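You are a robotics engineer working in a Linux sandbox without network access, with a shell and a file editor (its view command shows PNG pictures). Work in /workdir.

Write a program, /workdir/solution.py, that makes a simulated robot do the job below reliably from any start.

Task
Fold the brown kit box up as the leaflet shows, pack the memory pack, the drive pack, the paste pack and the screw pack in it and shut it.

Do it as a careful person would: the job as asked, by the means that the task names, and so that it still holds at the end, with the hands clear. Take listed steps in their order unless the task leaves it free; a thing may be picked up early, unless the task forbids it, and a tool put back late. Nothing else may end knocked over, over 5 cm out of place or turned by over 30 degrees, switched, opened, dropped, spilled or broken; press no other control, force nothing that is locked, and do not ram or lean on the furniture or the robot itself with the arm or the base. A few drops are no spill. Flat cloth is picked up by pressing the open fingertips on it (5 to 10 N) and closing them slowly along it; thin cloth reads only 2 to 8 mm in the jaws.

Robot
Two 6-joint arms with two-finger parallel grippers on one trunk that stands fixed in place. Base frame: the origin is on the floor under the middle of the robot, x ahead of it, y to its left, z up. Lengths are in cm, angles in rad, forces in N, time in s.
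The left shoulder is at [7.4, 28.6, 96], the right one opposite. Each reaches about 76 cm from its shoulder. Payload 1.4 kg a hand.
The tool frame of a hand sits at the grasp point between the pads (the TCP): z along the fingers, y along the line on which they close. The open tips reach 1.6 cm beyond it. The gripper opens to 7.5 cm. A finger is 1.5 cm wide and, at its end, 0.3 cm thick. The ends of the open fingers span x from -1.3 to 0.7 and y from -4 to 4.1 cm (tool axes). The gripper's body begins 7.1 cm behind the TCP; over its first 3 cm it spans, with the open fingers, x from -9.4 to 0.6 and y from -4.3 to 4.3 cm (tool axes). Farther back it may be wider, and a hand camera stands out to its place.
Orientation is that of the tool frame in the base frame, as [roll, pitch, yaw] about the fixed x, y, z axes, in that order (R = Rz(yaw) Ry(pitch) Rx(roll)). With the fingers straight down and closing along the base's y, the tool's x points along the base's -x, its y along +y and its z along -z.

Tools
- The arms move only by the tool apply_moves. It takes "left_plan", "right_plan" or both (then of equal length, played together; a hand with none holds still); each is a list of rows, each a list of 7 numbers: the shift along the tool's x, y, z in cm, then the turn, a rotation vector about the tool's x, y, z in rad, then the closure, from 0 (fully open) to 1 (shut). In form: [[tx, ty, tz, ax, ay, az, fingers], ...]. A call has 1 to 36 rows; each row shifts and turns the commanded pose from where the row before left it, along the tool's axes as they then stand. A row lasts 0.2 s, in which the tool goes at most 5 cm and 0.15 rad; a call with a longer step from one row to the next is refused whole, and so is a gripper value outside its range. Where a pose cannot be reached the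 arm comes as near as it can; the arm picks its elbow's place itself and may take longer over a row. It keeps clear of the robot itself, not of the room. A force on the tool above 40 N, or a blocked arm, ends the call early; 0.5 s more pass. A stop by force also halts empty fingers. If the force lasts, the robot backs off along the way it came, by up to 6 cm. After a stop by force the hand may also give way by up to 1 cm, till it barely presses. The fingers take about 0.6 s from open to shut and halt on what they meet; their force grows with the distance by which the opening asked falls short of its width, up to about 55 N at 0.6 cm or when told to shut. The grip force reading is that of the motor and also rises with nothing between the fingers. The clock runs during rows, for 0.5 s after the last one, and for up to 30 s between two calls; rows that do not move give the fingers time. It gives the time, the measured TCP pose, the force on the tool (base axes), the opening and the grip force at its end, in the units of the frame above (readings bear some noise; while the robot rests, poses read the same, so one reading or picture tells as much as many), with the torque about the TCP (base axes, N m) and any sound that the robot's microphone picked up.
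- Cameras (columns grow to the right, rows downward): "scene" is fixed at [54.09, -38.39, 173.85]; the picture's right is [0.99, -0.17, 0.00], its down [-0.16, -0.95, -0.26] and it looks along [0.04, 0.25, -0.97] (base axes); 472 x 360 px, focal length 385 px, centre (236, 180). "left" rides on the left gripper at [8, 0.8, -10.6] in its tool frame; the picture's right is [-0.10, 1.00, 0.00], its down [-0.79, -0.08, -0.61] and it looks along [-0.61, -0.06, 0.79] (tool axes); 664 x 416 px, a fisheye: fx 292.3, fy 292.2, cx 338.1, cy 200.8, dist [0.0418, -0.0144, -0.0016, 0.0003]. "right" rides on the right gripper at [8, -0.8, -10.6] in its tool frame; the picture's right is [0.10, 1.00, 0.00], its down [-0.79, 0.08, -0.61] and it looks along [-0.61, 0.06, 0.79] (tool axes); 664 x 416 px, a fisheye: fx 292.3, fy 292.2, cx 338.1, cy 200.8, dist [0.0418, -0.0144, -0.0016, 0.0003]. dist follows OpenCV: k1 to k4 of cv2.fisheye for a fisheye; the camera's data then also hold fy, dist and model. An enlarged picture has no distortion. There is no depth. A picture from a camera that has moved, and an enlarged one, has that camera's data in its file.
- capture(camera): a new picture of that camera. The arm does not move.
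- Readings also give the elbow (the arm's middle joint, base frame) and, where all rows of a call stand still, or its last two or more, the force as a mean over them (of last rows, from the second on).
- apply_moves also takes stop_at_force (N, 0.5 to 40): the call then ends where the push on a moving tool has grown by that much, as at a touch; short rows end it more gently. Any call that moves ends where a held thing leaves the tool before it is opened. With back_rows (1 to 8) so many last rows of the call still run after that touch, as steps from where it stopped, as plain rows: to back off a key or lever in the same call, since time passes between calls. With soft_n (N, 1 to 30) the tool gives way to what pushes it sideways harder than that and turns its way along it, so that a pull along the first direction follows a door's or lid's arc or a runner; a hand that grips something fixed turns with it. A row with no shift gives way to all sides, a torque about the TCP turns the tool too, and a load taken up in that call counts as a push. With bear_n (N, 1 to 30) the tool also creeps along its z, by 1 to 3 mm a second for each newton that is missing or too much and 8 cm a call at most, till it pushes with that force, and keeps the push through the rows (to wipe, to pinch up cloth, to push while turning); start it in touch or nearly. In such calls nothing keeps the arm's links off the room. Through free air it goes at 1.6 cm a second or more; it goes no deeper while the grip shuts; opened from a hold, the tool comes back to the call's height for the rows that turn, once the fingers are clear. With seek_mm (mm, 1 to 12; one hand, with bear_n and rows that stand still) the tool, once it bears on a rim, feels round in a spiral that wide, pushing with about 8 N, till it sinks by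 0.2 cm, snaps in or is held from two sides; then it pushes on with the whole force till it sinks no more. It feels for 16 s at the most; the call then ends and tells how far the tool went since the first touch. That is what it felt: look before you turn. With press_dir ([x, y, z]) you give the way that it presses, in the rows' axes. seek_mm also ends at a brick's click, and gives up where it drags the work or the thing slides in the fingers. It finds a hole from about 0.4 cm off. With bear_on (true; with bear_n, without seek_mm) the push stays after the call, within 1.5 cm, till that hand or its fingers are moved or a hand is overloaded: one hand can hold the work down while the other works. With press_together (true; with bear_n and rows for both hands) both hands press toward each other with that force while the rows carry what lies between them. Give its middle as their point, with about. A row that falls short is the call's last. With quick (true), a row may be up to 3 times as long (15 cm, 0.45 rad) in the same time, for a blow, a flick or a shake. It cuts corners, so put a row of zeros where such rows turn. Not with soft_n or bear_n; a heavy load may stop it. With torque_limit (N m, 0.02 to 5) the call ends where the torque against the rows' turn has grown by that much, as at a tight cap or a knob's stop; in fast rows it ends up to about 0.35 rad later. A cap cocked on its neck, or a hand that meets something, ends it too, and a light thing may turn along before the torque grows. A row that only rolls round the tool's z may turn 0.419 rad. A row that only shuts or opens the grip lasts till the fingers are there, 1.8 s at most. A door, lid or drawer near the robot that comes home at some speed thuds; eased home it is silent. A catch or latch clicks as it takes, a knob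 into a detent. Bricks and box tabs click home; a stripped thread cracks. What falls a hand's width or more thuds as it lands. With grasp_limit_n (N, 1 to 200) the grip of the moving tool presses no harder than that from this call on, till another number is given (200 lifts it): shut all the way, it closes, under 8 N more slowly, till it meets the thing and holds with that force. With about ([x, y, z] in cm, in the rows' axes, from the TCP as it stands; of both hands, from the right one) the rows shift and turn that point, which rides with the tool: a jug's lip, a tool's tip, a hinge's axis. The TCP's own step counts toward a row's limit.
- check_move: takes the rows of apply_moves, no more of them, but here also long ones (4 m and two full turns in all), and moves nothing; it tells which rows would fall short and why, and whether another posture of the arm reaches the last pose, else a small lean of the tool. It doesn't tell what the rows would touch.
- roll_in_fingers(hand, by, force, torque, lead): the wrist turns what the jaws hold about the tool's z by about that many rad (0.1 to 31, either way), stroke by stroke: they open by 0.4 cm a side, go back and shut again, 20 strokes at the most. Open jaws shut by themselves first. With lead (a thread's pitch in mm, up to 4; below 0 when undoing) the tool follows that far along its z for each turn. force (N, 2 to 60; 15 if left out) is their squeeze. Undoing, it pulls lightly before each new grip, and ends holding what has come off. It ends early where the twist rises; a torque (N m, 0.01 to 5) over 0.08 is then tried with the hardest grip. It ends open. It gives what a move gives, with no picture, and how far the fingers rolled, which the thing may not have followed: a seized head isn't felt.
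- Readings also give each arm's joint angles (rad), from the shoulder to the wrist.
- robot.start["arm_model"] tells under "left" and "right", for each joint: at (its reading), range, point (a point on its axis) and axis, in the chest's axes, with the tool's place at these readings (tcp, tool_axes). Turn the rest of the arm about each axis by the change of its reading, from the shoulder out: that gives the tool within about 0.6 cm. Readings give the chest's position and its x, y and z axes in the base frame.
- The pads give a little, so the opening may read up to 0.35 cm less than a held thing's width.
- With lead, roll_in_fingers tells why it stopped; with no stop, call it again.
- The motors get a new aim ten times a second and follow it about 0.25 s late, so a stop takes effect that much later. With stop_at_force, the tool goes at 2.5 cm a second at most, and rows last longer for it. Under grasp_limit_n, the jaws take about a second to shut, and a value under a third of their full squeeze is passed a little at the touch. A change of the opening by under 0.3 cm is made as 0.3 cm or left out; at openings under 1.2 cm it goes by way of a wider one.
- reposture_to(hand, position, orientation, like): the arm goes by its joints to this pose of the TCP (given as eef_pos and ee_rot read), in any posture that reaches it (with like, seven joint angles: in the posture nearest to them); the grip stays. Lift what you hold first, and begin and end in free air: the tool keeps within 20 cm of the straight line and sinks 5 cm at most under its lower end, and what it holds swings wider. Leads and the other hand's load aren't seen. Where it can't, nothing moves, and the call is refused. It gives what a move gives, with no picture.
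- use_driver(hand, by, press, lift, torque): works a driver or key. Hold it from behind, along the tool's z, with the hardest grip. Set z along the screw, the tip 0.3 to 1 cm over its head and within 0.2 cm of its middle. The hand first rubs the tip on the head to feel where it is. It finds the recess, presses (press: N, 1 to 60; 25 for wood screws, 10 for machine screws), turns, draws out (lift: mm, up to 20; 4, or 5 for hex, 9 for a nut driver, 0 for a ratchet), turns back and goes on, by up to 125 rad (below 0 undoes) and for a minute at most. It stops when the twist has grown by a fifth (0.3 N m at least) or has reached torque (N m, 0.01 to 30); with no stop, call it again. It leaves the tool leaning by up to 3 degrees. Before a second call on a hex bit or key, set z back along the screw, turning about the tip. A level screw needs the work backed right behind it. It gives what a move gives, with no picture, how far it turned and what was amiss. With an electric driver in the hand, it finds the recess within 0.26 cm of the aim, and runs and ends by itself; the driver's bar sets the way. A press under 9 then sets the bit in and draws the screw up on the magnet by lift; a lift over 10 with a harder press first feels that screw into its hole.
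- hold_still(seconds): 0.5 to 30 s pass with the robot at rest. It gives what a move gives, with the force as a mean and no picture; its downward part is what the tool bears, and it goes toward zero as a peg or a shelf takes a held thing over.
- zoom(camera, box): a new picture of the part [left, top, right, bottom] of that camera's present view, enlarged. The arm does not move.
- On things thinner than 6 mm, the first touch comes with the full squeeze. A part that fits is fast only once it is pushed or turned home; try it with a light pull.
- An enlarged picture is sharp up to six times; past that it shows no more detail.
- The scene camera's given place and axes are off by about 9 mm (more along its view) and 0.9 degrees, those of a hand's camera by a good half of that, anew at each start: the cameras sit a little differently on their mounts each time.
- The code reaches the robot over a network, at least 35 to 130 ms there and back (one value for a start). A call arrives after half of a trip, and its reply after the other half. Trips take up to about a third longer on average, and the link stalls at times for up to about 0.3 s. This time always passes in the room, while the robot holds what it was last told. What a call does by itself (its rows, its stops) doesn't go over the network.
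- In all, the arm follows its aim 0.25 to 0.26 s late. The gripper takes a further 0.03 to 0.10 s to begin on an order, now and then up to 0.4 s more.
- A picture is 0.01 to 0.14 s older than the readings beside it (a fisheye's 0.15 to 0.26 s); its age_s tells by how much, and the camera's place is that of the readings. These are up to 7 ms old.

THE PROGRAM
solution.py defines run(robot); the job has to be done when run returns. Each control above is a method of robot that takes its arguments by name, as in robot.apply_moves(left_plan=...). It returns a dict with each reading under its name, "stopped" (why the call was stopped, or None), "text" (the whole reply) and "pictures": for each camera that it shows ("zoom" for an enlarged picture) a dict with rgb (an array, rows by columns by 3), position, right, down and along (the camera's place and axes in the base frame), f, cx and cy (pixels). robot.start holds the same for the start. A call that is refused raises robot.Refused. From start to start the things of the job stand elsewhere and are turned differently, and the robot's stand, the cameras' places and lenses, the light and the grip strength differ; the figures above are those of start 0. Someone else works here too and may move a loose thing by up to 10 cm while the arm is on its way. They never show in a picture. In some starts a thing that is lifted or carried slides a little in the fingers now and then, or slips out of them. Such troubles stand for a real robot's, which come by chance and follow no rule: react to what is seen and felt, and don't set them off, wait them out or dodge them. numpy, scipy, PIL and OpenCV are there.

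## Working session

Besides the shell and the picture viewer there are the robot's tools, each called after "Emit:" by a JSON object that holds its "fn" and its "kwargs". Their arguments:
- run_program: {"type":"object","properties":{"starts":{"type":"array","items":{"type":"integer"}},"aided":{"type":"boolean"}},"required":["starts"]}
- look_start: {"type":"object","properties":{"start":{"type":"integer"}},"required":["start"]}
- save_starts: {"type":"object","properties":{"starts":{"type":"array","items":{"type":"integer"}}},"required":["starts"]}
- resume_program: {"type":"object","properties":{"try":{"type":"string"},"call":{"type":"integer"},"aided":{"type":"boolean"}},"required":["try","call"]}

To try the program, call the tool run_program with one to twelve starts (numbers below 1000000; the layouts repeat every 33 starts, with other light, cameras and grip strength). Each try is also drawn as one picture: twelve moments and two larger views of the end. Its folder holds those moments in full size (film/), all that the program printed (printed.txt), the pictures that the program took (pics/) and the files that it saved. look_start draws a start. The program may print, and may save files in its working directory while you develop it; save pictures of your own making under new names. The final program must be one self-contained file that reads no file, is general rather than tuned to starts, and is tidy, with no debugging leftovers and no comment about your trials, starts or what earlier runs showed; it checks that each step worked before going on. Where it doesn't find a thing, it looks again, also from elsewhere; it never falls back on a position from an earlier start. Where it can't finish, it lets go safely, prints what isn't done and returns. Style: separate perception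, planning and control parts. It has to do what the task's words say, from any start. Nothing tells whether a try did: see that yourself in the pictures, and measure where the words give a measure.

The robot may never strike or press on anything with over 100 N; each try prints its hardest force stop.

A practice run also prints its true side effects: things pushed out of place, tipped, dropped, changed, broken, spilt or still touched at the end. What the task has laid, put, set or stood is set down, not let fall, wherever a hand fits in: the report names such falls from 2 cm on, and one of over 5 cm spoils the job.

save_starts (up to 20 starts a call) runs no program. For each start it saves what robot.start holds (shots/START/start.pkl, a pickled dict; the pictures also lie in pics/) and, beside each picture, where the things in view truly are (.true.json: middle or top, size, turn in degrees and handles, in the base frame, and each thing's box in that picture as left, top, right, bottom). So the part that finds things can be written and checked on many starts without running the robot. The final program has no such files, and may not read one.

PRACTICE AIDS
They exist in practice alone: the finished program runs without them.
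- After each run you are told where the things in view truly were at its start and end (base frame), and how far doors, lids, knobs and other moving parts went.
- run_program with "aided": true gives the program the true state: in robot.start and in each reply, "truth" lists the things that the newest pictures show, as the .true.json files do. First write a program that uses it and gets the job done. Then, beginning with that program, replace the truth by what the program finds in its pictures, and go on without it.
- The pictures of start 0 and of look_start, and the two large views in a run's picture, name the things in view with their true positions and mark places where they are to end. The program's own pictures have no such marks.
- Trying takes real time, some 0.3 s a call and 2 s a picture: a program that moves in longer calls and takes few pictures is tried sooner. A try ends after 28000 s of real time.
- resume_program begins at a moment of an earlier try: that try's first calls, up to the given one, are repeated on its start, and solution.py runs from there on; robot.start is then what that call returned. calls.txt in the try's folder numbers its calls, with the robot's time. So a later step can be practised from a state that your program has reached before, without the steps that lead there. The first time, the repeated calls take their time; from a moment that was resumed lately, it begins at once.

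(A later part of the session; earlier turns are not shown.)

```bash
cd /workdir; cat src/45_strokes*
```

```text
# ======================================================================== planning: strokes on the box

Strokes = namedtuple("Strokes", "cost parts")
Strokes.__doc__ = "Many ways to do a step at once: their costs, and named lists of stops in the box frame."
Plan = namedtuple("Plan", "cost side parts hold pressed tip", defaults=(None, None, None))

CREASE_MOMENT, WORN_MOMENT = 1.2, 0.85
# Past this angle a side's ears meet the front and back walls, and each degree more takes this moment.
EARS_MEET, EARS_MOMENT = 134, 3.2
WALL_MIDDLE = 0.34
REACH = {"side": 4.78, "wing": 3.89, "flap": 3.9, "front": 10.15, "lid": 15.19}
SPAN = {"side": 11.7, "wing": 10.0, "flap": 16.4, "front": 18.3, "lid": 17.5}
PLACES = {"side": (0, -2, 2, -4, 4), "wing": (0,), "flap": (0, -3, 3, -5, 5), "front": (0, -1.8, 1.8),
          "lid": (0, -3, 3)}
TURNS = np.array([(90, 0, roll) for roll in range(0, 360, 15)] + list(
    itertools.product((80, 68, 56, 45, 35), range(0, 360, 30), range(0, 360, 30))))


def finger_rings(finger):
    """Corners of three sections through the shut fingers (0) or through one of the open ones (-1, 1)."""
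    def across(thick):
        return finger * np.array([OPEN / 2, OPEN / 2 + thick]) if finger else (-thick, thick)

    return [[[x, y, z] for y in across(np.interp(z, BLADE_Z, BLADE_THICK))
             for x in (0.42, np.interp(z, BLADE_Z, BLADE_BACK))] for z in (TIP, 0.3, -1.0)]


FINGER_RINGS = np.array([finger_rings(finger) for finger in (0, 1, -1)])
FINGER_EDGES = np.array([[x, s * np.interp(z, BLADE_Z, BLADE_THICK), z] for z in np.arange(TIP, -3.6, -0.25)
                         for x in (0.42, np.interp(z, BLADE_Z, BLADE_BACK)) for s in (-1, 1)])


def kind(name):
    return name.rstrip("LR")


def overfold(rest):
    """How far a crease has to be bent to spring back to this angle."""
    return float(np.interp(rest, [0, 7, 25, 46, 92, 99], [10, 25, 53, 83, 163, 180]))


def section(x, z):
    return np.stack(np.broadcast_arrays(x, 0.0, z), -1)


class Stick:
    """The shut fingers, or one open finger's pad, at many turns and places along a crease, seen along it."""

    def __init__(self, frame, places):
        turned = pointing(*TURNS.T)
        along, finger, turn_index = (a.ravel() for a in np.meshgrid(places, (0, 1, -1), range(len(turned))))
        self.frames = frame @ pose(np.outer(along, [0, 1, 0]))
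        self.R = frame[:3, :3].T @ turned[turn_index]
        self.cost = 0.05 * np.abs(along) + 1 + turned[turn_index, 2, 2]
        self.width, self.corners = OPEN * np.abs(finger), FINGER_RINGS[finger, 0]
        self.friction = np.where(finger, 0.6, 0.35)
        rings = np.einsum("cij,crkj->crki", self.R, FINGER_RINGS[finger])
        rise = rings[:, 1:].reshape(len(along), -1, 3) - rotate(self.R, self.foremost([-1, 0, -0.3]))[:, None]
        self.ramp = np.arctan2(rise[..., 0], rise[..., 2]).min(1)
        pad = finger[:, None] * self.R[:, :, 1]
        self.keep((finger == 0) | ((pad[:, 0] > 0) & (np.abs(pad[:, 1]) < 0.52) & (pad[:, 2] < 0.02)))

    def keep(self, chosen):
        for name, value in vars(self).items():
            setattr(self, name, value[chosen])

    def foremost(self, direction):
        reach = self.corners @ (np.asarray(direction, float) @ self.R)[..., None]
        return self.corners[np.arange(len(reach)), reach[..., 0].argmax(1)]

    def against(self, reach, moment, angle, depth):
        """Pushes on a flap at this angle, with the tip `depth` past its edge."""
        a = rad(angle)
        out, ahead = section(np.cos(a), np.sin(a)), section(-np.sin(a), np.cos(a))
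        on_edge = a + self.ramp < np.pi / 2
        slope = np.where(on_edge, np.pi / 2 - self.ramp, a)
        place = CARD / 2 * (UP - ahead) + reach * out - depth[:, None] * section(np.cos(slope), np.sin(slope))
        push = moment / np.where(on_edge, reach, reach - depth)
        along = push / np.tan(np.clip(a + self.ramp + self.friction, 0.2, np.pi / 2))
        at = self.foremost(ahead - 0.3 * out if angle > 90 else [-1, 0, -0.3])
        return placed(self.frames, touch(self.R, at, place, self.width, np.outer(push, ahead) - np.outer(along, out)))


def hinge_frame(angles, name):
    """A crease's frame on the underside of the card."""
    return frames(angles)[PANELS[name].parent] @ pose(-CARD / 2 * UP) @ crease(name)


def astride(frame, places, tilts=(0, -10, 10, -20, 20, -30, 30)):
    """Makes stops for jaws that close across a crease; they lean in toward it, and tilt along it."""
    along, face, tilt = np.array(list(itertools.product(places, (1, -1), rad(tilts)))).T
    upright = rx(tilt) @ rz(face * np.pi / 2) @ rx(np.pi)
    moved = frame @ pose(np.outer(along, [0, 1, 0]))

    def stop(x, z, lean=0.0, push=(0, 0), width=OPEN, finger=1, out=0.0):
        at = np.c_[-0.4 * np.sign(upright[:, 2, 0].round(3)), finger * face * (width / 2 + out), TIP + 0 * face]
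        return placed(moved, touch(ry(-rad(lean)) @ upright, at, [x, 0, z], width, section(*push)))

    return 0.05 * np.abs(along) + (tilt / 0.4) ** 2, stop


def prise_strokes(name, angles, goal):
    """A finger stands on the table, bears with its pad on a flat panel's edge and takes it up by friction."""
    reach = REACH[kind(name)]
    lift = CREASE_MOMENT * SPAN[kind(name)] / reach
    grip = 2 + 1.8 * lift
    cost, stop = astride(hinge_frame(angles, name), PLACES[kind(name)])

    def arc(angle, force=1.0, out=0.0):
        c, s = np.cos(rad(angle)), np.sin(rad(angle))
        push = force * np.array([-grip * c - lift * s, lift * c - grip * s])
        return stop(reach * c + out, reach * s, np.interp(angle, [4.5, 25, 50], [-4.5, 15, 32]), push)

    return Strokes(cost, {
        "near": [stop(reach + 1, 1.3, -4.5), stop(reach + 0.9, 0.3, -4.5)],
        "touch": [stop(reach + 0.9, 0, -4.5, (0, -4))],
        "load": [stop(reach, 0, -4.5, (-grip - 0.8, -2.5)), stop(reach, 0, -4.5, (-grip, -1))],
        "prise": [arc(a) for a in (4, *np.linspace(10, goal, 4))],
        "away": [arc(goal, 0), stop(reach + 1, reach * np.sin(rad(goal)))]})


def sweep_strokes(name, angles, goal, scoop):
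    """The shut fingers get behind a panel's raised edge and sweep it round its crease.

    To scoop, they wait like a ramp under the panel, which the other hand then presses down on them.
    """
    start = 20 if scoop else angles[name]
    reach, moment = REACH[kind(name)], (WORN_MOMENT if angles[name] > 4 else CREASE_MOMENT) * SPAN[kind(name)]
    stick = Stick(hinge_frame(angles, name), PLACES[kind(name)])
    stick.keep(stick.ramp > (0.5 if scoop else -0.15 - rad(start) / 2))
    edge = spot(stick.frames, [reach * np.cos(rad(start)), 0, reach * np.sin(rad(start))])[:, 2]
    depth = np.clip(edge - 0.4, 0.3, 0.7 + 0.12 * reach)

    def back(way, by, up=0.0):
        return shifted(unloaded(way), rotate(stick.frames, [by, 0, 0]) + up * UP)

    first = stick.against(reach, moment, start, depth)
    sweep = np.linspace(start, goal, int((goal - start) / 15) + 2)
    if kind(name) == "side" and goal > EARS_MEET:
        sweep = np.r_[sweep[sweep < EARS_MEET - 5], EARS_MEET, goal]
    moments = moment + (kind(name) == "side") * EARS_MOMENT * np.maximum(0, sweep - EARS_MEET)
    arc = [stick.against(reach, m, a, np.minimum(depth, np.interp(a, [100, 130], [3, 0.9]))) for a, m in zip(sweep, moments)]
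    clear = np.ones(len(depth), bool)
    for way, a in zip(arc, rad(sweep)):
        idle = spot(inv(stick.frames) @ way.pose, way.at * [1, -1, 1])
        beyond = idle @ section(np.cos(a), np.sin(a))
        clear &= (way.width == 0) | (idle[:, 2] > 0.5) & (
            (idle @ section(-np.sin(a), np.cos(a)) > 0.6) | (beyond > reach + 0.5) | (beyond < 0))
    if scoop:
        parts = {"under": [back(first, 4, 1), back(first, 0)], "over": arc}
    else:
        parts = {"near": [back(first, 1.1, 3), back(first, 1.1)], "over": arc}
    if goal > 120:
        parts["away"] = [unloaded(arc[-2]), back(arc[-1], 0.5, reach)]
    else:
        parts["away"] = [back(arc[-1], 0.8 * reach), back(arc[-1], 0.8 * reach + 1, 3)]
    return Strokes(np.where(clear, stick.cost + 0.15 * norm(first.force), np.inf), parts)


def ear_strokes(name, angles, goal):
    """The shut fingers swing an ear round its upright crease; they touch it low, or else the side would give way."""
    F = frames({**angles, PANELS[name].parent: 93, name: 0})[PANELS[name].parent] @ crease(name)
    up = np.sign(F[2, 1])
    length = 6.06 if kind(name) == "ear" else 5.46
    turned = np.tile(pointing(*TURNS[TURNS[:, 0] > 40].T), (3, 1, 1))
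    follows = np.repeat([0, 0.4, 0.8], len(turned) // 3)
    rows, heights = np.arange(len(turned)), {}

    def stop(angle, off=0.0, force=0.0, lift=0.0):
        swung = F @ pose(R=ry(-rad(angle)))
        R = rz(-up * follows * rad(angle)) @ turned
        edges = apply(pose([length - 1.3, -up * 1.3, 0], swung[:3, :3].T @ R), FINGER_EDGES - [0, 0, TIP])
        on_ear = (edges[..., 0] < length + 0.1) & (edges[..., 1] * up < 2.2)
        first = np.where(on_ear, edges[..., 2], -9).argmax(1)
        heights[angle] = edges[rows, first, 1] * up + 2.45
        place = apply(swung, edges[rows, first] * [1, 1, 0] - [0, 0, CARD / 2 + off]) + lift * UP
        return touch(R, FINGER_EDGES[first], place, 0, force * swung[:3, 2])

    rest = angles[name]
    back = np.linspace(goal, max(70, rest), 4)
    parts = {"near": [stop(rest, 1, lift=4.5), stop(rest, 1)],
             "over": [stop(a, force=1.3) for a in np.linspace(rest, goal, int((goal - rest) / 22) + 2)],
             "away": [stop(a) for a in back[1:]] + [stop(back[-1], 0.7), stop(back[-1], 0.7, lift=4.5)]}
    leverage = np.array([height * np.cos(rad(angle)) for angle, height in heights.items()])
    return Strokes(1 + turned[:, 2, 2] + leverage.max(0).clip(0) - 0.3 * leverage.min(0), parts)


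def tuck_strokes(angles):
    """One finger pushes the inner wall up, over and down, while the other comes to back the front wall."""
    cost, stop = astride(hinge_frame(angles, "front"), (0, -1.5, 1.5))
    rest, bent, upright = rad(angles["front"]), rad(angles["top"] + angles["inner"]), rad(90)

    def push(front, over, force):
        a = front + over
        off = CARD / 2 + 0.3 * np.sin(over / 2)
        x, z = 5.0 * np.cos(front) + 3.6 * np.cos(a), CARD / 2 + 5.0 * np.sin(front) + 3.6 * np.sin(a)
        return stop(x + off * np.sin(a), z - off * np.cos(a), -15, force * np.array([-np.sin(a), np.cos(a)]), 6.0, -1, 0.25)

    def squeeze(x, z, lean, force):
        return stop(x, z, lean, (0, -force), (0.15 - x) / np.cos(rad(lean)), -1)

    x, z = 5 * np.cos(rest) + 5.5 * np.cos(rest + bent), 5 * np.sin(rest) + 5.5 * np.sin(rest + bent)
    first = stop(x + 1.3, z - 1.8, -15, width=6.0, finger=-1, out=0.25)
    return Strokes(cost, {
        "near": [shifted(first, 3.5 * UP), first],
        "over": [push(a, bent, 2) for a in rad(np.array([70, 90])) if a > rest + 0.2]
        + [push(upright, a, 4.5) for a in rad(np.array([25, 50, 70])) if a > bent] + [squeeze(-4.0, 5.2, -15, 4)],
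        "down": [squeeze(-4.0, 4.1, -13, 5), squeeze(-3.7, 2.9, -10, 5.5), squeeze(-3.3, 1.7, -6, 5.5),
                 squeeze(-2.9, CARD, 0, 7)],
        "home": [squeeze(-1.6, CARD, 0, 7)] + [stop(-WALL_MIDDLE, CARD, 0, (0, -7), width, 0)
                                               for width in ([0] * 4 + [1.15] * 10) * 2],
        "away": [stop(-WALL_MIDDLE, z, width=3.0, finger=0) for z in (0.5, 0.5, 0.5, 6.5)]})


def seat_strokes(angles):
    """The fingertips press on the top of the front wall till its tabs click."""
    cost, stop = astride(hinge_frame(angles, "front"), (0, -2, 2))

    def top(z, force=0):
        return stop(-0.5, z, 0, (0, -force), 0.35, 0)

    return Strokes(cost, {"near": [top(6.8), top(5.5)], "home": [top(5.15, 5), top(5.15, 13), top(5.15, 13)],
                          "away": [top(5.15), top(6.8)]})


def wall_grips(angles, walls, tilts, height=2.8):
    """Costs and stops of grips from above on standing walls, given with the places along each."""
    costs, grips = [], []
    for name, places in walls.items():
        cost, stop = astride(hinge_frame(angles, name), places, tilts)
        x = -WALL_MIDDLE if name == "front" else 4.2 * np.cos(rad(angles[name]))
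        costs.append(cost)
        grips.append(stop(x, height, angles[name] - 90, width=2.6, finger=0))
    grips = Way(*(np.concatenate(part) for part in zip(*grips)))
    clear = card_margin(grips, standing(angles)) > 0.3
    return np.concatenate(costs)[clear], picked(grips, clear)


def backing_out(way, by):
    return shifted(way, -by * way.pose[..., :3, 2])


def tilt_strokes(angles, goal):
    """The jaws take a side wall and roll the box toward its back, so that the table folds the back wall up."""
    cost, grips = wall_grips(angles, dict.fromkeys(("sideL", "sideR"), (-2, 0, 2)), np.arange(-45, 46, 10), 2.2)
    to, back = CREASES["back"]
    rolled = [placed(to @ pose(R=ry(rad(a))) @ back, grips._replace(width=0 * cost)) for a in np.linspace(0, goal, 7)]
    pressed = [way._replace(force=way.force - force * UP) for way, force in zip(rolled, (0, 0, 0, 1, 3, 5, 6))]
    clear = card_margin(grips, standing({**angles, "back": goal})) > 0.3
    return Strokes(np.where(clear, 1 + 0.1 * cost, np.inf), {
        "near": [backing_out(grips, 4.5), grips], "grip": rolled[:1], "roll": pressed, "drag": rolled[::-1],
        "open": [grips], "away": [backing_out(grips, 4.5)]})


def shut_strokes(angles):
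    """One finger takes the back wall upright and brings the lid down; the other bends the flap in behind the front wall."""
    cost, stop = astride(pose(R=rz(np.pi / 2)), (0, -2, 2, -4, 4))

    def way(angle):
        return np.array([np.cos(rad(angle)), np.sin(rad(angle))])

    def corner(back, lid):
        return [6.16, CARD / 2] + 4.79 * way(back) + 11.29 * way(back + lid)

    def on_lid(back, lid, force, width, lean=0.0, off=0.0):
        slope = max(back + lid, 90)
        tip = corner(back, lid) - np.interp(slope, [90, 130], [1.4, 2.3]) * way(slope) + (CARD / 2 + off) * way(slope - 90)
        return stop(*tip, lean, force * way(back + lid + 90), width)

    def on_flap(lid, flap, down, off, press):
        behind = corner(88, lid) - 3.0 * way(88 + lid) + (CARD / 2 + off) * way(lid - 2)
        ahead = corner(88, lid) + down * way(88 + lid + flap) + CARD / 2 * way(lid + flap - 2)
        x, z = behind - ahead
        force = press * way(178 + lid) + 0.22 * (flap - rest + 14) / down * way(178 + lid + flap)
        return stop(*ahead, np.degrees(np.arctan2(z, x)), force, np.hypot(x, z), -1)

    back, lid, rest = angles["back"], angles["lid"], min(angles["flap"], 90)
    first = on_lid(back, lid, 0, OPEN, off=1.0)
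    rise = zip(np.linspace(back, 90, 4), np.linspace(lid, max(lid, 32), 4))
    return Strokes(cost, {
        "near": [shifted(first, 7 * UP), first],
        "over": [on_lid(b, l, 0.8, 7.0) for b, l in rise] + [on_lid(90, 50, 1, 6.5), on_lid(90, 60, 1.2, 6.3)]
        + [on_flap(l, f, 3.1, 0.4, 0) for l, f in zip((63, 64, 65, 66), np.linspace(rest, 104, 4))]
        + [on_flap(l, 104, down, 0, 1.5) for l, down in ((69, 2.9), (73, 2.4), (78, 1.9))] + [on_lid(90, 78, 2, 4.5, 22)],
        "in": [on_lid(90, 80, 2.5, 5.2, 15), on_lid(90, 85, 3, 5.2, 12)],
        "home": [on_lid(90, 90, 4, 5.2, 12), on_lid(90, 91, 7, 5.2, 12)],
        "away": [on_lid(90, 90, 0, 5.2, 12), on_lid(90, 90, 0, 5.2, 12, off=4)]})


# ======================================================================== planning: which hand does what

HOLD_SPOTS = {"floor": list(itertools.product((-6, -3, 0, 3, 6), (-3.5, 0, 3.5), [CARD])),
              "lid": list(itertools.product((-7, -3.5, 0, 3.5, 7), (13.5, 16, 19), [CARD])),
              "top": [(-8.4, -5.85, 5.1), (8.4, -5.85, 5.1)]}


def fingertip(R):
    """The corner of the shut fingers' end that comes down first."""
    return np.array([0.4, 0.25, TIP]) * np.where([True, True, False], -np.tanh(8 * R[..., 2, :]), 1)


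def thinned(order, count):
    """The first few of a ranking, and ever fewer of the rest."""
    return order[np.unique(np.geomspace(1, len(order), count).round().astype(int)) - 1] if len(order) > count else order


def reachable(side, poses):
    q, stretch = inverse(side, poses)
    return np.minimum(joint_slack(q) + 0.03, stretch) > 0


def tipped(angles):
    """Pressing the raised lid flat tips the floor up; its weight opens the crease a little."""
    return {**angles, "tipped": 1, "lid": angles["lid"] - 4}


class Holds:
    """The ways in which the shut fingers can press a panel on the table while the card takes these shapes."""

    def __init__(self, room, panel, shapes):
        self.room, self.panel = room, panel
        self.spots = np.array(HOLD_SPOTS[panel])
        R = np.tile(pointing(*TURNS[TURNS[:, 0] > 40].T), (len(self.spots), 1, 1))
        which = np.repeat(np.arange(len(self.spots)), len(R) // len(self.spots))
        ways = touch(R, fingertip(R), self.spots[which], 0, -UP)
        level, card = self.spots[0, 2], np.vstack([standing(shape) for shape in shapes])
        card = cKDTree(card[card[:, 2] > level + 0.25])
        free = card.query(apply(ways.pose, on_hand(HAND_BALLS, 0)), distance_upper_bound=5)[0] - HAND_BALLS[:, 4]
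        clear = (free.min(1) > 0.4) & (apply(ways.pose, on_hand(HAND_CORNERS, 0))[..., 2].min(1) > level + 0.3)
        self.all, self.all_spots = picked(ways, clear), which[clear]

    def presses(self, ways):
        """How hard a hold at each spot has to press to keep the blank from sliding, turning or tipping."""
        if self.panel == "top":
            return np.full(len(self.spots), 10.0)
        points, forces = spot(ways.pose, ways.at), ways.force
        twist = np.cross(points - self.spots[:, None], forces)[..., 2]
        need = (np.hypot(norm(forces[:, :2]), twist / 10) / 0.45 + np.maximum(forces[:, 2], 0.8 * forces[:, 2])).max(1)
        for axis, sign in itertools.product((0, 1), (1, -1)):
            edge = (sign * PANELS[self.panel].outline[:, axis]).min()
            tipping = (forces[:, 2] * (sign * points[:, axis] - edge) - sign * forces[:, axis] * points[:, 2]).max()
            need = np.maximum(need, 1.3 * (tipping - 8) / (sign * self.spots[:, axis] - edge))
        return np.maximum(need, 8 if forces.any() else 4)

    def within_reach(self, arm, box):
        """Makes a function that gives this arm's best holds, with their costs, beside the other arm's strokes."""
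        found = np.flatnonzero(reachable(arm.side, box @ self.all.pose))
        ways = placed(box, picked(self.all, found))
        ease = slack(arm, ways._replace(force=8 * ways.force))
        cost = 1 + ways.pose[:, 2, 2] + 4 * np.maximum(0, 0.3 - ease)
        best = thinned(np.flatnonzero(ease > 0.07)[np.argsort(cost[ease > 0.07])], 900)
        ways, cost, spots = picked(ways, best), cost[best], self.all_spots[found[best]]
        q = arm.joints_for(ways.pose)
        most, own = np.minimum(22, 1 / strain(arm.side, q, ways)), balls(arm, q, ways.width)

        def beside(rival, strokes):
            press = self.presses(strokes)[spots]
            able = np.flatnonzero(press < most)
            distance = apart(own[able], rival, KEY_BALLS)
            total = cost[able] + press[able] / 10 + 0.3 * np.maximum(0, 3 - distance)
            return [(total[k], picked(ways, able[k])._replace(force=-press[able[k]] * UP))
                    for k in np.flatnonzero(distance > 0.5)[np.argsort(total[distance > 0.5])][:3]]

        return beside

    def safe(self, arm, hold, rival):
        return (slack(arm, hold) > 0.07 and self.room.margin(arm, arm.joints_for(hold.pose), 0.0) > 1
                and apart(stop_balls(arm, hold), rival).min() > 0)

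    def pressing(self, box, hold):
        """The stops on which the hand comes down on the panel."""
        level = spot(inv(box) @ hold.pose, hold.at)
        moved = frames(self.room.angles)["lid" if self.panel == "lid" else "floor"]
        raised = rotate(box, spot(moved, level - CARD / 2 * UP) - level)
        return [shifted(unloaded(hold), raised + 2.5 * UP), shifted(unloaded(hold), raised), unloaded(hold), hold]


class Step:
    """A step's strokes, and the ways in which the other hand could hold the blank down meanwhile."""

    def __init__(self, room, strokes, moving, swing, held="floor", tip_first=False):
        self.room = room
        self.pressed = tipped(room.angles) if held == "lid" else room.angles
        self.names = [name for name, part in strokes.parts.items() for _ in part]
        ways = stacked([way for part in strokes.parts.values() for way in part])
        clear = apply(ways.pose, on_hand(HAND_CORNERS, ways.width))[..., 2].min((1, 2)) > 0.3
        clear &= np.isfinite(strokes.cost)
        self.ways, self.cost = picked(ways, clear), strokes.cost[clear]
        self.keys = np.linspace(0, len(self.names) - 1, 4).round().astype(int)
        self.still, self.checked = standing(self.pressed, skip=family(moving)), {}
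        self.holds = held and Holds(room, held, [{**self.pressed, **change} for change in [{}, *swing]])
        self.tips = tip_first and Holds(room, "lid", [tipped(room.angles)])

    def fits(self, i):
        if i not in self.checked:
            self.checked[i] = card_margin(picked(self.ways, i), self.still).min() > 0.25
        return self.checked[i]

    def workers(self, arm, box):
        """Numbers and costs of some strokes that this arm can do."""
        found = np.flatnonzero(reachable(arm.side, box @ self.ways.pose[:, self.keys]).all(1))
        least = slack(arm, placed(box, picked(self.ways, np.ix_(found, self.keys)))).min(1)
        cost = self.cost[found] + 6 * np.maximum(0, 0.25 - least)
        best = thinned(np.flatnonzero(least > 0.07)[np.argsort(cost[least > 0.07])], 60)
        good = slack(arm, placed(box, picked(self.ways, found[best]))).min(1) > 0.07
        return list(zip(found[best[good]], cost[best[good]]))

    def options(self, arm, helper, box):
        """Costs of this arm's strokes, each with the holds that suit it best."""
        strokes = self.workers(arm, box)
        if not (self.holds and strokes):
            return [(cost, arm, i, None) for i, cost in strokes]
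        beside = self.holds.within_reach(helper, box)
        return [(cost + more, arm, i, hold) for i, cost in strokes for more, hold in beside(
            stop_balls(arm, placed(box, picked(self.ways, (i, self.keys))))[:, 1], picked(self.ways, i))]

    def tipping(self, helper, box, rival):
        """The stops on which the helper tips the floor up while the other hand comes under it."""
        for _, hold in self.tips.within_reach(helper, box)(rival, unloaded(picked(self.ways, 0))):
            if self.tips.safe(helper, hold, rival):
                return self.tips.pressing(box, hold)
        return None

    def plan(self, rig, box):
        """The best way to do the step with the box at this pose, or None."""
        options = [option for side in SIDES for option in self.options(rig[side], rig[OTHER[side]], box)]
        for cost, arm, i, hold in sorted(options, key=lambda option: option[0]):
            own, helper = placed(box, picked(self.ways, i)), rig[OTHER[arm.side]]
            if not self.fits(i) or self.room.margin(arm, arm.joints_for(own.pose), own.width).min() < 0.6:
                continue
            rival = stop_balls(arm, own)
            if hold and not self.holds.safe(helper, hold, rival):
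                continue
            tip = self.tips and self.tipping(helper, box, rival[:2])
            if tip is None:
                continue
            parts = {name: [] for name in self.names}
            for k, name in enumerate(self.names):
                parts[name].append(picked(own, k))
            return Plan(cost, arm.side, parts, hold and self.holds.pressing(box, hold), self.pressed, tip)
        return None


def prise_step(room, name, goal):
    return Step(room, prise_strokes(name, room.angles, goal), name, [{name: goal}])


def sweep_step(room, name, goal):
    held = "lid" if PANELS[name].parent == "lid" else "floor"
    angles = tipped(room.angles) if held == "lid" else room.angles
    scoop = name != "lid" and angles[name] < 12
    swing = [{name: a} for a in np.linspace(angles[name], goal, 4)]
    return Step(room, sweep_strokes(name, angles, goal, scoop), name, swing, held, scoop and held == "floor")


def ear_step(room, name, goal):
    return Step(room, ear_strokes(name, room.angles, goal), name, [{name: a} for a in (45, 90, 130, goal)])


def tuck_step(room):
    swing = [{"front": 90, "top": min(a, 90), "inner": max(0, a - 90)} for a in (0, 45, 90, 135)]
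    return Step(room, tuck_strokes(room.angles), "front", swing)


def seat_step(room):
    return Step(room, seat_strokes(room.angles), "front", [], None)


def tilt_step(room, goal):
    return Step(room, tilt_strokes(room.angles, goal), "floor", [], None)


def shut_step(room):
    return Step(room, shut_strokes(room.angles), "back", [{"back": 90, "lid": a} for a in (25, 40, 52, 63)], "top")
```

```bash
cd /workdir; cat src/47_moving* src/48_packing* src/49_tasks*
```

```text
# ======================================================================== planning: moving the box

DRAG_SPOTS = {"floor": [(0, 0), (-5, 0), (5, 0), (0, -4), (0, 4), (-6.5, -4), (6.5, -4), (-6.5, 4), (6.5, 4)],
              "front": [(-7, -8.6), (0, -8.6), (7, -8.6)], "inner": [(-6.5, -14), (0, -14), (6.5, -14)],
              "back": [(-7, 8.6), (0, 8.6), (7, 8.6)], "lid": [(-6.5, 14), (6.5, 14), (0, 15), (-6.5, 20), (6.5, 20)]}
DRAG_PRESS = 9.0
STATIONS = np.array([pose([x, y, TABLE], rz(rad(yaw))) for x in range(26, 49, 2) for y in range(-4, 29, 2) for yaw in range(-112, 36, 7)])
STRAYS = [(0.7, 0.7, 0.03), (-0.7, 0.7, -0.03), (0.7, -0.7, -0.03), (-0.7, -0.7, 0.03)]


def course(start, target, step=4.0):
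    """Poses of the box on its way."""
    far, angle = gap(start, target)
    shares = np.linspace(0, 1, int(max(far, 27 * angle) / step) + 3)
    return pose(start[:3, 3] + np.outer(shares, target[:3, 3] - start[:3, 3]),
                rz(heading(start) + shares * wrap(heading(target) - heading(start))))


def usable(room, arm, ways, cost, groups, most):
    """Of each group of ways, the best few that the arm can follow without touching anything."""
    found = np.flatnonzero(reachable(arm.side, ways.pose).all(1))
    least = slack(arm, picked(ways, found)).min(1)
    found, cost = found[least > 0.07], (cost[found] + 4 * np.maximum(0, 0.3 - least))[least > 0.07]
    chosen = np.concatenate([np.zeros(0, int)] + [
        thinned(np.flatnonzero(groups[found] == g)[np.argsort(cost[groups[found] == g])], most) for g in set(groups[found])])
    if len(chosen):
        own = picked(ways, found[chosen])
        chosen = chosen[room.margin(arm, arm.joints_for(own.pose), own.width).min(1) > 0.6]
    return found[chosen], cost[chosen]


def drag_plan(rig, room, target):
    """Fingertips press on the flat blank and slide it: one to shift it, two far apart to turn it as well."""
    flat = [name for name in DRAG_SPOTS if frames(room.angles)[name][2, 2] > np.cos(rad(4))]
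    spots = np.array([[*at, CARD] for name in flat for at in DRAG_SPOTS[name]])
    boxes, turned = course(room.box, target), pointing(*TURNS[TURNS[:, 0] > 50].T)
    which = np.repeat(np.arange(len(spots)), len(turned))
    R = np.tile(turned, (len(spots), 1, 1))[:, None]
    places = np.swapaxes(apply(boxes, spots), 0, 1)[which]
    ways = touch(R, fingertip(R), places, 0, DRAG_PRESS * (0.45 * unit(np.gradient(places, axis=1)) - UP))
    card = standing(room.angles)
    clear = np.ones(len(R), bool)
    for k in (0, -1) if len(card) else ():
        centres = apply(inv(boxes[k]) @ ways.pose[:, k], on_hand(HAND_BALLS, 0))
        clear &= (cKDTree(card).query(centres, distance_upper_bound=5)[0] - HAND_BALLS[:, 4]).min(1) > 0.6
    ways, which = picked(ways, clear), which[clear]
    best = {side: usable(room, rig[side], ways, 1 + ways.pose[:, 0, 2, 2], which, 12) for side in SIDES}
    options = []
    if gap(room.box, target)[1] < rad(4):
        options = [(cost + 0.1 * norm(spots[which[i]]), {side: i}) for side in SIDES for i, cost in zip(*best[side])]
    elif len(best["left"][0]) and len(best["right"][0]):
        (left, left_cost), (right, right_cost) = best["left"], best["right"]
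        keys = [0, len(boxes) // 2, -1]
        own = {side: stop_balls(rig[side], picked(ways, np.ix_(best[side][0], keys)))[:, :, 1] for side in SIDES}
        for n, (i, cost) in enumerate(zip(left, left_cost)):
            between = norm(spots[which[right]] - spots[which[i]])
            guard = np.min([apart(own["right"][:, k], own["left"][n, k]) for k in range(3)], 0)
            total = cost + right_cost + 30 / np.maximum(between, 1) + 0.3 * np.maximum(0, 4 - guard)
            options += [(total[k], {"left": i, "right": right[k]}) for k in np.flatnonzero((between > 15) & (guard > 1))]
    if not options:
        return None
    hands = {}
    for side, i in min(options, key=lambda option: option[0])[1].items():
        path = [picked(ways, (i, k)) for k in range(len(boxes))]
        first, last = unloaded(path[0]), unloaded(path[-1])
        hands[side] = {"near": [shifted(first, 1.5 * UP)], "press": [first, first._replace(force=-DRAG_PRESS * UP)],
                       "drag": path, "away": [last._replace(force=-DRAG_PRESS * UP), last, shifted(last, 1.5 * UP)]}
    return hands


def lead_plan(rig, room, target):
    """The jaws take a standing side wall from above and lead the box."""
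    cost, grips = [], []
    for name in ("sideL", "sideR"):
        more, stop = astride(hinge_frame(room.angles, name), (0, -3, 3))
        x = 4.2 * np.cos(rad(room.angles[name]))
        if room.angles[name] > 70:
            cost.append(more)
            grips.append(stop(x, 2.8, room.angles[name] - 90, width=3.0, finger=0))
    grips, boxes = Way(*(np.concatenate(part) for part in zip(*grips))), course(room.box, target)
    ways, card = stacked([placed(box, grips) for box in boxes]), standing(room.angles)
    options = [(total, side, i) for side in SIDES
               for i, total in zip(*usable(room, rig[side], ways, np.concatenate(cost), np.zeros(len(grips.width)), 30))]
    for _, side, i in sorted(options):
        if card_margin(picked(grips, i), card) > 0.3:
            path = [picked(ways, (i, k)) for k in range(len(boxes))]
            shut = [way._replace(width=0.0) for way in path]
            return {side: {"near": [shifted(path[0], 3.5 * UP), path[0]], "grip": shut[:1], "drag": shut,
                           "open": path[-1:], "away": [shifted(path[-1], 3.5 * UP)]}}
    return None


def remoteness(A, B):
    far, angle = gap(A, B)
    return far + 15 * angle


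def move_plan(rig, room, target):
    """The pose that the box can reach on its way to the target, and named lists of stops for each hand; or None."""
    def clear(start, goal):
        return room.footing(course(start, goal, 1.5)).min() > min(0.4, room.footing(room.box) - 0.3)

    shift, spin = pose(target[:3, 3], room.box[:3, :3]), pose(room.box[:3, 3], target[:3, :3])
    aside = [pose([x, y, 0]) @ room.box for x, y in itertools.product((-8, -4, 0, 4, 8), repeat=2)]
    detours = STATIONS[room.footing(STATIONS) > 1.5]
    detours = detours[thinned(np.argsort(remoteness(detours, target) + 0.7 * remoteness(detours, room.box)), 40)]
    goals = [target, blend(room.box, target, 0.6), shift, spin, blend(room.box, target, 0.35), blend(room.box, shift, 0.5),
             *sorted(aside, key=lambda T: remoteness(T, target))[:12], *detours]
    walled = max(room.angles["sideL"], room.angles["sideR"]) > 70
    for direct, goal in itertools.product((True, False), goals):
        if remoteness(room.box, goal) > (0 if goal is target else 3) and clear(room.box, goal) and clear(goal, target) == direct:
            for plan in (lead_plan, drag_plan) if walled else (drag_plan,):
                hands = plan(rig, room, goal)
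                if hands:
                    return goal, hands
    return None


def find_station(rig, room, rate, usual, good):
    """A pose near the usual one at which a step costs little even if the box ends a little off it; and that cost."""
    boxes = STATIONS[room.footing(STATIONS) > 1.0]
    ranks = remoteness(boxes, usual) + 0.2 * remoteness(boxes, room.box) + 3 * np.maximum(0, 2.5 - room.footing(boxes))
    best, untried = (np.inf, None), np.ones(len(boxes), bool)
    for count in range(250):
        if best[0] <= good or count > 45 and best[1] is not None or not untried.any():
            break
        box = boxes[np.where(untried, ranks, np.inf).argmin()]
        cost = rate(box)
        untried &= remoteness(boxes, box) > (2.5 if cost < good + 1.5 else 4.5)
        if cost < best[0] - 0.1:
            nearby = [rate(pose([x, y, 0]) @ box @ pose(R=rz(a))) for x, y, a in STRAYS]
            best = min(best, (np.minimum(nearby, cost + 2).mean(), box), key=lambda option: option[0])
    return best


# ======================================================================== planning: the packs

# Where each pack's middle goes in the box and how it is turned, in the order of packing. They keep clear of wings and flap.
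LAYOUT = {"screw": (2.85, -2.1, 90), "paste": (6.4, 0.2, 90), "drive": (-1.3, 3.2, 0), "memory": (-3.55, -1.6, 0)}
GRIP_DEPTH, PICK_HEIGHT, CARRY_HEIGHT = 1.05, 3.5, 6.5
Carry = namedtuple("Carry", "cost side grip target")
Carry.__doc__ = "A hand, its stop in the pack's frame, and the pack's berth in the box's frame."


def berth(name):
    u, v, yaw = LAYOUT[name]
    return pose([u, v, CARD + PACKS[name][2] / 2], rz(rad(yaw)))


def lies_well(name, T, waiting):
    """Whether a pack at this pose in the box leaves room for wings, flap and back wall, and for the packs still waiting."""
    points = apply(T, block_points(PACKS[name]))
    left = [block_distance(np.abs(apply(inv(berth(other)), points)[:, :2]) - PACKS[other][:2] / 2).min() for other in waiting]
    return (np.abs(points[:, :2] - [0, 0.3]) < [8.55, 5.6]).all() and min(left, default=0) > -0.25


def pack_grips(name):
    """Costs and stops of grips across a pack, in its own frame."""
    length, width, height = PACKS[name]
    along, face, tilt, lean = np.array(list(itertools.product(
        np.linspace(-1, 1, 7) * (length / 2 - 1.0), (0, np.pi), rad(np.arange(-48, 49, 8)), rad([0, -5, 5])))).T
    R = rx(lean) @ ry(tilt) @ rz(face) @ rx(np.pi)
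    tips = section(along + 0.5 * np.sin(-tilt), height / 2 - GRIP_DEPTH)
    return 0.25 * np.abs(along) + (tilt / 0.6) ** 2 + 5 * np.abs(lean), touch(R, [0, 0, TIP], tips, width + 0.5)


def grip_costs(arm, grips, poses, lift):
    """What it costs the arm to come down with each grip on a pack at each pose; infinite where it cannot."""
    found = np.nonzero(reachable(arm.side, poses[:, None] @ grips.pose))
    ways = placed(poses[found[0]], picked(grips, found[1]))
    least = np.minimum(slack(arm, ways), slack(arm, shifted(ways, lift * UP)))
    cost = np.full((len(poses), len(grips.width)), np.inf)
    cost[found] = np.where(least > 0.05, 4 * np.maximum(0, 0.25 - least), np.inf)
    return cost


class Packing:
    """The grips with which one pack can be laid in its berth, beside the packs that go in before it."""

    def __init__(self, rig, room, name):
        self.rig, self.room, self.name = rig, room, name
        cost, grips = pack_grips(name)
        self.berths = berth(name) @ pose(R=rz(np.array([0, np.pi])))
        others = {**{other: berth(other) for other in itertools.takewhile(name.__ne__, LAYOUT)}, **room.packed}
        around = np.vstack([standing(room.angles)] + [apply(T, block_points(PACKS[other], 0.6))
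                                                      for other, T in others.items() if other != name])
        left = np.array([card_margin(placed(T, grips), around) for T in self.berths])
        cost = cost + np.where(left > -0.15, 3 * np.maximum(0, 0.25 - left), np.inf)
        able = np.isfinite(cost).any(0)
        self.cost, self.grips = cost[:, able], picked(grips, able)

    def costs(self, side, sources, box):
        """Costs by the pack's pose, the way round that it is laid, and the grip."""
        arm = self.rig[side]
        drops = self.cost + grip_costs(arm, self.grips, box @ self.berths, CARRY_HEIGHT)
        able, picks = np.isfinite(drops).any(0), np.full((len(sources), len(self.grips.width)), np.inf)
        picks[:, able] = grip_costs(arm, picked(self.grips, able), sources, PICK_HEIGHT)
        return picks[:, None] + drops

    def rough_costs(self, sources):
        return np.min([self.costs(side, sources, self.room.box).min((1, 2), initial=np.inf) for side in SIDES], 0)

    def plan(self, box):
        """The best carry into the box at this pose that touches nothing on the way down; it may cost infinitely much."""
        room, source = self.room, self.room.pack_pose(self.name)
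        costs = np.array([self.costs(side, source[None], box)[0] for side in SIDES])
        card = apply(box, np.vstack([standing(room.angles)] + [apply(T, block_points(PACKS[other], 0.6))
                                                               for other, T in room.packed.items() if other != self.name]))
        for index in thinned(np.argsort(costs, None)[:np.isfinite(costs).sum()], 80):
            hand, way_round, i = np.unravel_index(index, costs.shape)
            arm, grip, target = self.rig[SIDES[hand]], picked(self.grips, i), self.berths[way_round]
            q = arm.joints_for(np.array([source, box @ target]) @ grip.pose)
            if room.margin(arm, q, grip.width + 1).min() > 0 and card_margin(placed(source, grip), card) > 0:
                return Carry(costs[hand, way_round, i], arm.side, grip, target)
        return Carry(np.inf, None, None, None)


def tray_grips(room):
    """Costs and stops of grips on the tray's rim that keep clear of the packs, in the tray's frame."""
    costs, grips = [], []
    for wall, yaw in enumerate(rad([0, 90, 180, 270])):
        cost, stop = astride(pose(R=rz(yaw)), (0, -4.5, 4.5) if wall % 2 else (0, -7, 7, -12, 12), np.arange(-45, 46, 9))
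        costs.append(0.3 * cost)
        grips.append(stop(TRAY[wall % 2] / 2 - 0.15, TRAY_FLOOR, width=2.2, finger=0))
    grips = Way(*(np.concatenate(part) for part in zip(*grips)))
    around = [apply(inv(room.tray) @ T, block_points(PACKS[name], 0.6)) for name, T in room.packs.items()]
    clear = card_margin(grips, np.vstack([TRAY_RIM] + around)) > 0.25
    return np.concatenate(costs)[clear], picked(grips, clear)


def tray_plan(rig, room, target):
    """The jaws take the tray's rim and slide it to the target. Gives named lists of stops for a hand, or None."""
    trays, (cost, grips), card = course(room.tray, target), tray_grips(room), room.card()[::2]
    ways = stacked([placed(T, grips) for T in trays])
    options = [(total, side, i) for side in SIDES for i, total in zip(*usable(room, rig[side], ways, cost, 0 * cost, 30))]
    for _, side, i in sorted(options):
        path = [picked(ways, (i, k)) for k in range(len(trays))]
        ends = stacked([shifted(path[k], PICK_HEIGHT * UP) for k in (0, -1)])
        if card_margin(picked(ways, i), card).min() > 1.5 and slack(rig[side], ends).min() > 0.03:
            return {side: {"near": [picked(ends, 0), shifted(path[0], 1.2 * UP)], "touch": [path[0]._replace(force=-2.5 * UP)],
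                           "grip": [path[0]._replace(width=0.0)], "drag": [way._replace(width=0.0) for way in path],
                           "open": path[-1:], "away": [picked(ends, 1)]}}
    return None


def tray_footing(room, trays):
    """How far the tray at each pose keeps from the box, from other things and from the table's edge."""
    rim = apply(trays, TRAY_RIM[TRAY_RIM[:, 2] > 1][::2])
    card = apply(inv(trays) @ room.box, card_points(room.angles)[::3])
    return np.min([on_grid(room.free, rim).min(-1), on_grid(room.inland, rim).min(-1) + 1,
                   block_distance(np.abs(card[..., :2]) - TRAY[:2] / 2).min(-1) - 0.5], 0)


def tray_places(rig, room):
    """Poses to which the tray can slide, those first from which its packs go into the box most easily."""
    steps = np.array(list(itertools.product(np.arange(-27, 7, 3), np.arange(-21, 22, 3), rad(np.arange(-60, 61, 15)))))
    trays = pose(room.tray[:3, 3] + steps * [1, 1, 0], room.tray[:3, :3] @ rz(steps[:, 2]))
    trays = trays[tray_footing(room, trays) > 1.5]
    cost = 0.1 * remoteness(trays, room.tray)
    for rank, name in enumerate(name for name in LAYOUT if name in room.on_tray()):
        sources = trays @ inv(room.tray) @ room.packs[name]
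        cost += np.minimum(Packing(rig, room, name).rough_costs(sources), 6 if rank else np.inf)
        trays, cost = (part[np.argsort(cost)[:min(300, np.isfinite(cost).sum())]] for part in (trays, cost))
    least = min(0.5, tray_footing(room, room.tray) - 0.3)
    return [T for T in trays[thinned(np.arange(len(trays)), 60)] if tray_footing(room, course(room.tray, T, 2)).min() > least]


# ======================================================================== planning: what comes next

Task = namedtuple("Task", "title step result station good dwell", defaults=(8,))
Task.__doc__ = "A step to plan, the folds it should leave, the usual pose of the box for it, and a cost that is good enough."


def station(x, y, yaw):
    return pose([x, y, TABLE], rz(rad(yaw)))


SIDE_STATION, EAR_STATION, FRONT_STATION = station(42, 6, -42), station(40, 6, 5), station(40, 6, -7)
WING_STATION, FLAP_STATION, LID_STATION = station(30, 10, -70), station(30, 4, -21), station(40, 4, -42)


def sweep_task(name, goal, rest, place, good):
    return Task(f"fold {name} to {goal:.0f}", lambda room: sweep_step(room, name, goal), {name: rest}, place, good)


def lid_tasks(angles):
    """A first crease in the lid lets the hands get under the other panels."""
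    if angles["lid"] < 5:
        return [Task("lift the lid", lambda room: prise_step(room, "lid", 47), {"lid": 9}, SIDE_STATION, 2.0, 0)]
    return [sweep_task("lid", 66, 17, SIDE_STATION, 2.0)._replace(dwell=0)] if angles["lid"] < 12 else []


def side_task(name, angles):
    """A side is bent far over to make it stand; its ears give way backward. With its ears in, it is only pushed up."""
    ears = [ear for ear in family(name)[1:] if angles[ear] < 20]
    task = sweep_task(name, 147 if len(ears) == 2 else 104, 86, EAR_STATION, 2.0)
    return task._replace(result={**task.result, **dict.fromkeys(ears, -15)})


def wall_tasks(angles):
    """Sides up, ears in, front wall up, over and down."""
    def below(names, least):
        return [name for name in names if angles[name] < least]

    if below(WALLS, 12):
        return lid_tasks(angles) or [sweep_task(name, 88, 38, SIDE_STATION, 2.8)._replace(dwell=0) for name in below(WALLS, 12)]
    if angles["front"] < 12:
        if below(WALLS, 72) or below(WALLS, 80) and len(below(EARS, 20)) == 4:
            return [side_task(name, angles) for name in below(WALLS, 80)]
        if below(EARS, 76):
            return [Task("fold " + name, lambda room, name=name: ear_step(room, name, 150), {name: 88}, EAR_STATION, 3.3, 6)
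                    for name in below(EARS, 76)]
    if below(WALLS, 84):
        return [sweep_task(name, 97, 87, FRONT_STATION, 2.0)._replace(dwell=2) for name in below(WALLS, 84)]
    if angles["front"] < 30:
        return angles["front"] < 12 and lid_tasks(angles) or [sweep_task("front", 88, 47, FRONT_STATION, 2.0)]
    return [Task("tuck the inner wall in", tuck_step, TUCKED, FRONT_STATION, 1.8, 0)]


def cover_tasks(angles):
    """Wings and flap in, back wall up."""
    if angles["back"] > 12:
        return []
    tasks = [sweep_task(name, 166, 95, WING_STATION, 2.5) for name in WINGS if angles[name] < 86]
    if not tasks and angles["flap"] < 50:
        tasks = [sweep_task("flap", 112, 64, FLAP_STATION, 3.0)]
    if tasks:
        return lid_tasks(angles) or tasks
    return [Task("crease the back wall", lambda room: tilt_step(room, 65), {"back": 30}, LID_STATION, 2.0, 6)]


SEAT_TASK = Task("press the front wall home", seat_step, TUCKED, FRONT_STATION, 2.0, 0)
SHUT_TASK = Task("shut the lid", shut_step, SHUT, LID_STATION, 2.6)


def rating(rig, step):
    def rate(box):
        plan = step.plan(rig, box)
        return plan.cost if plan else np.inf

    return rate
```

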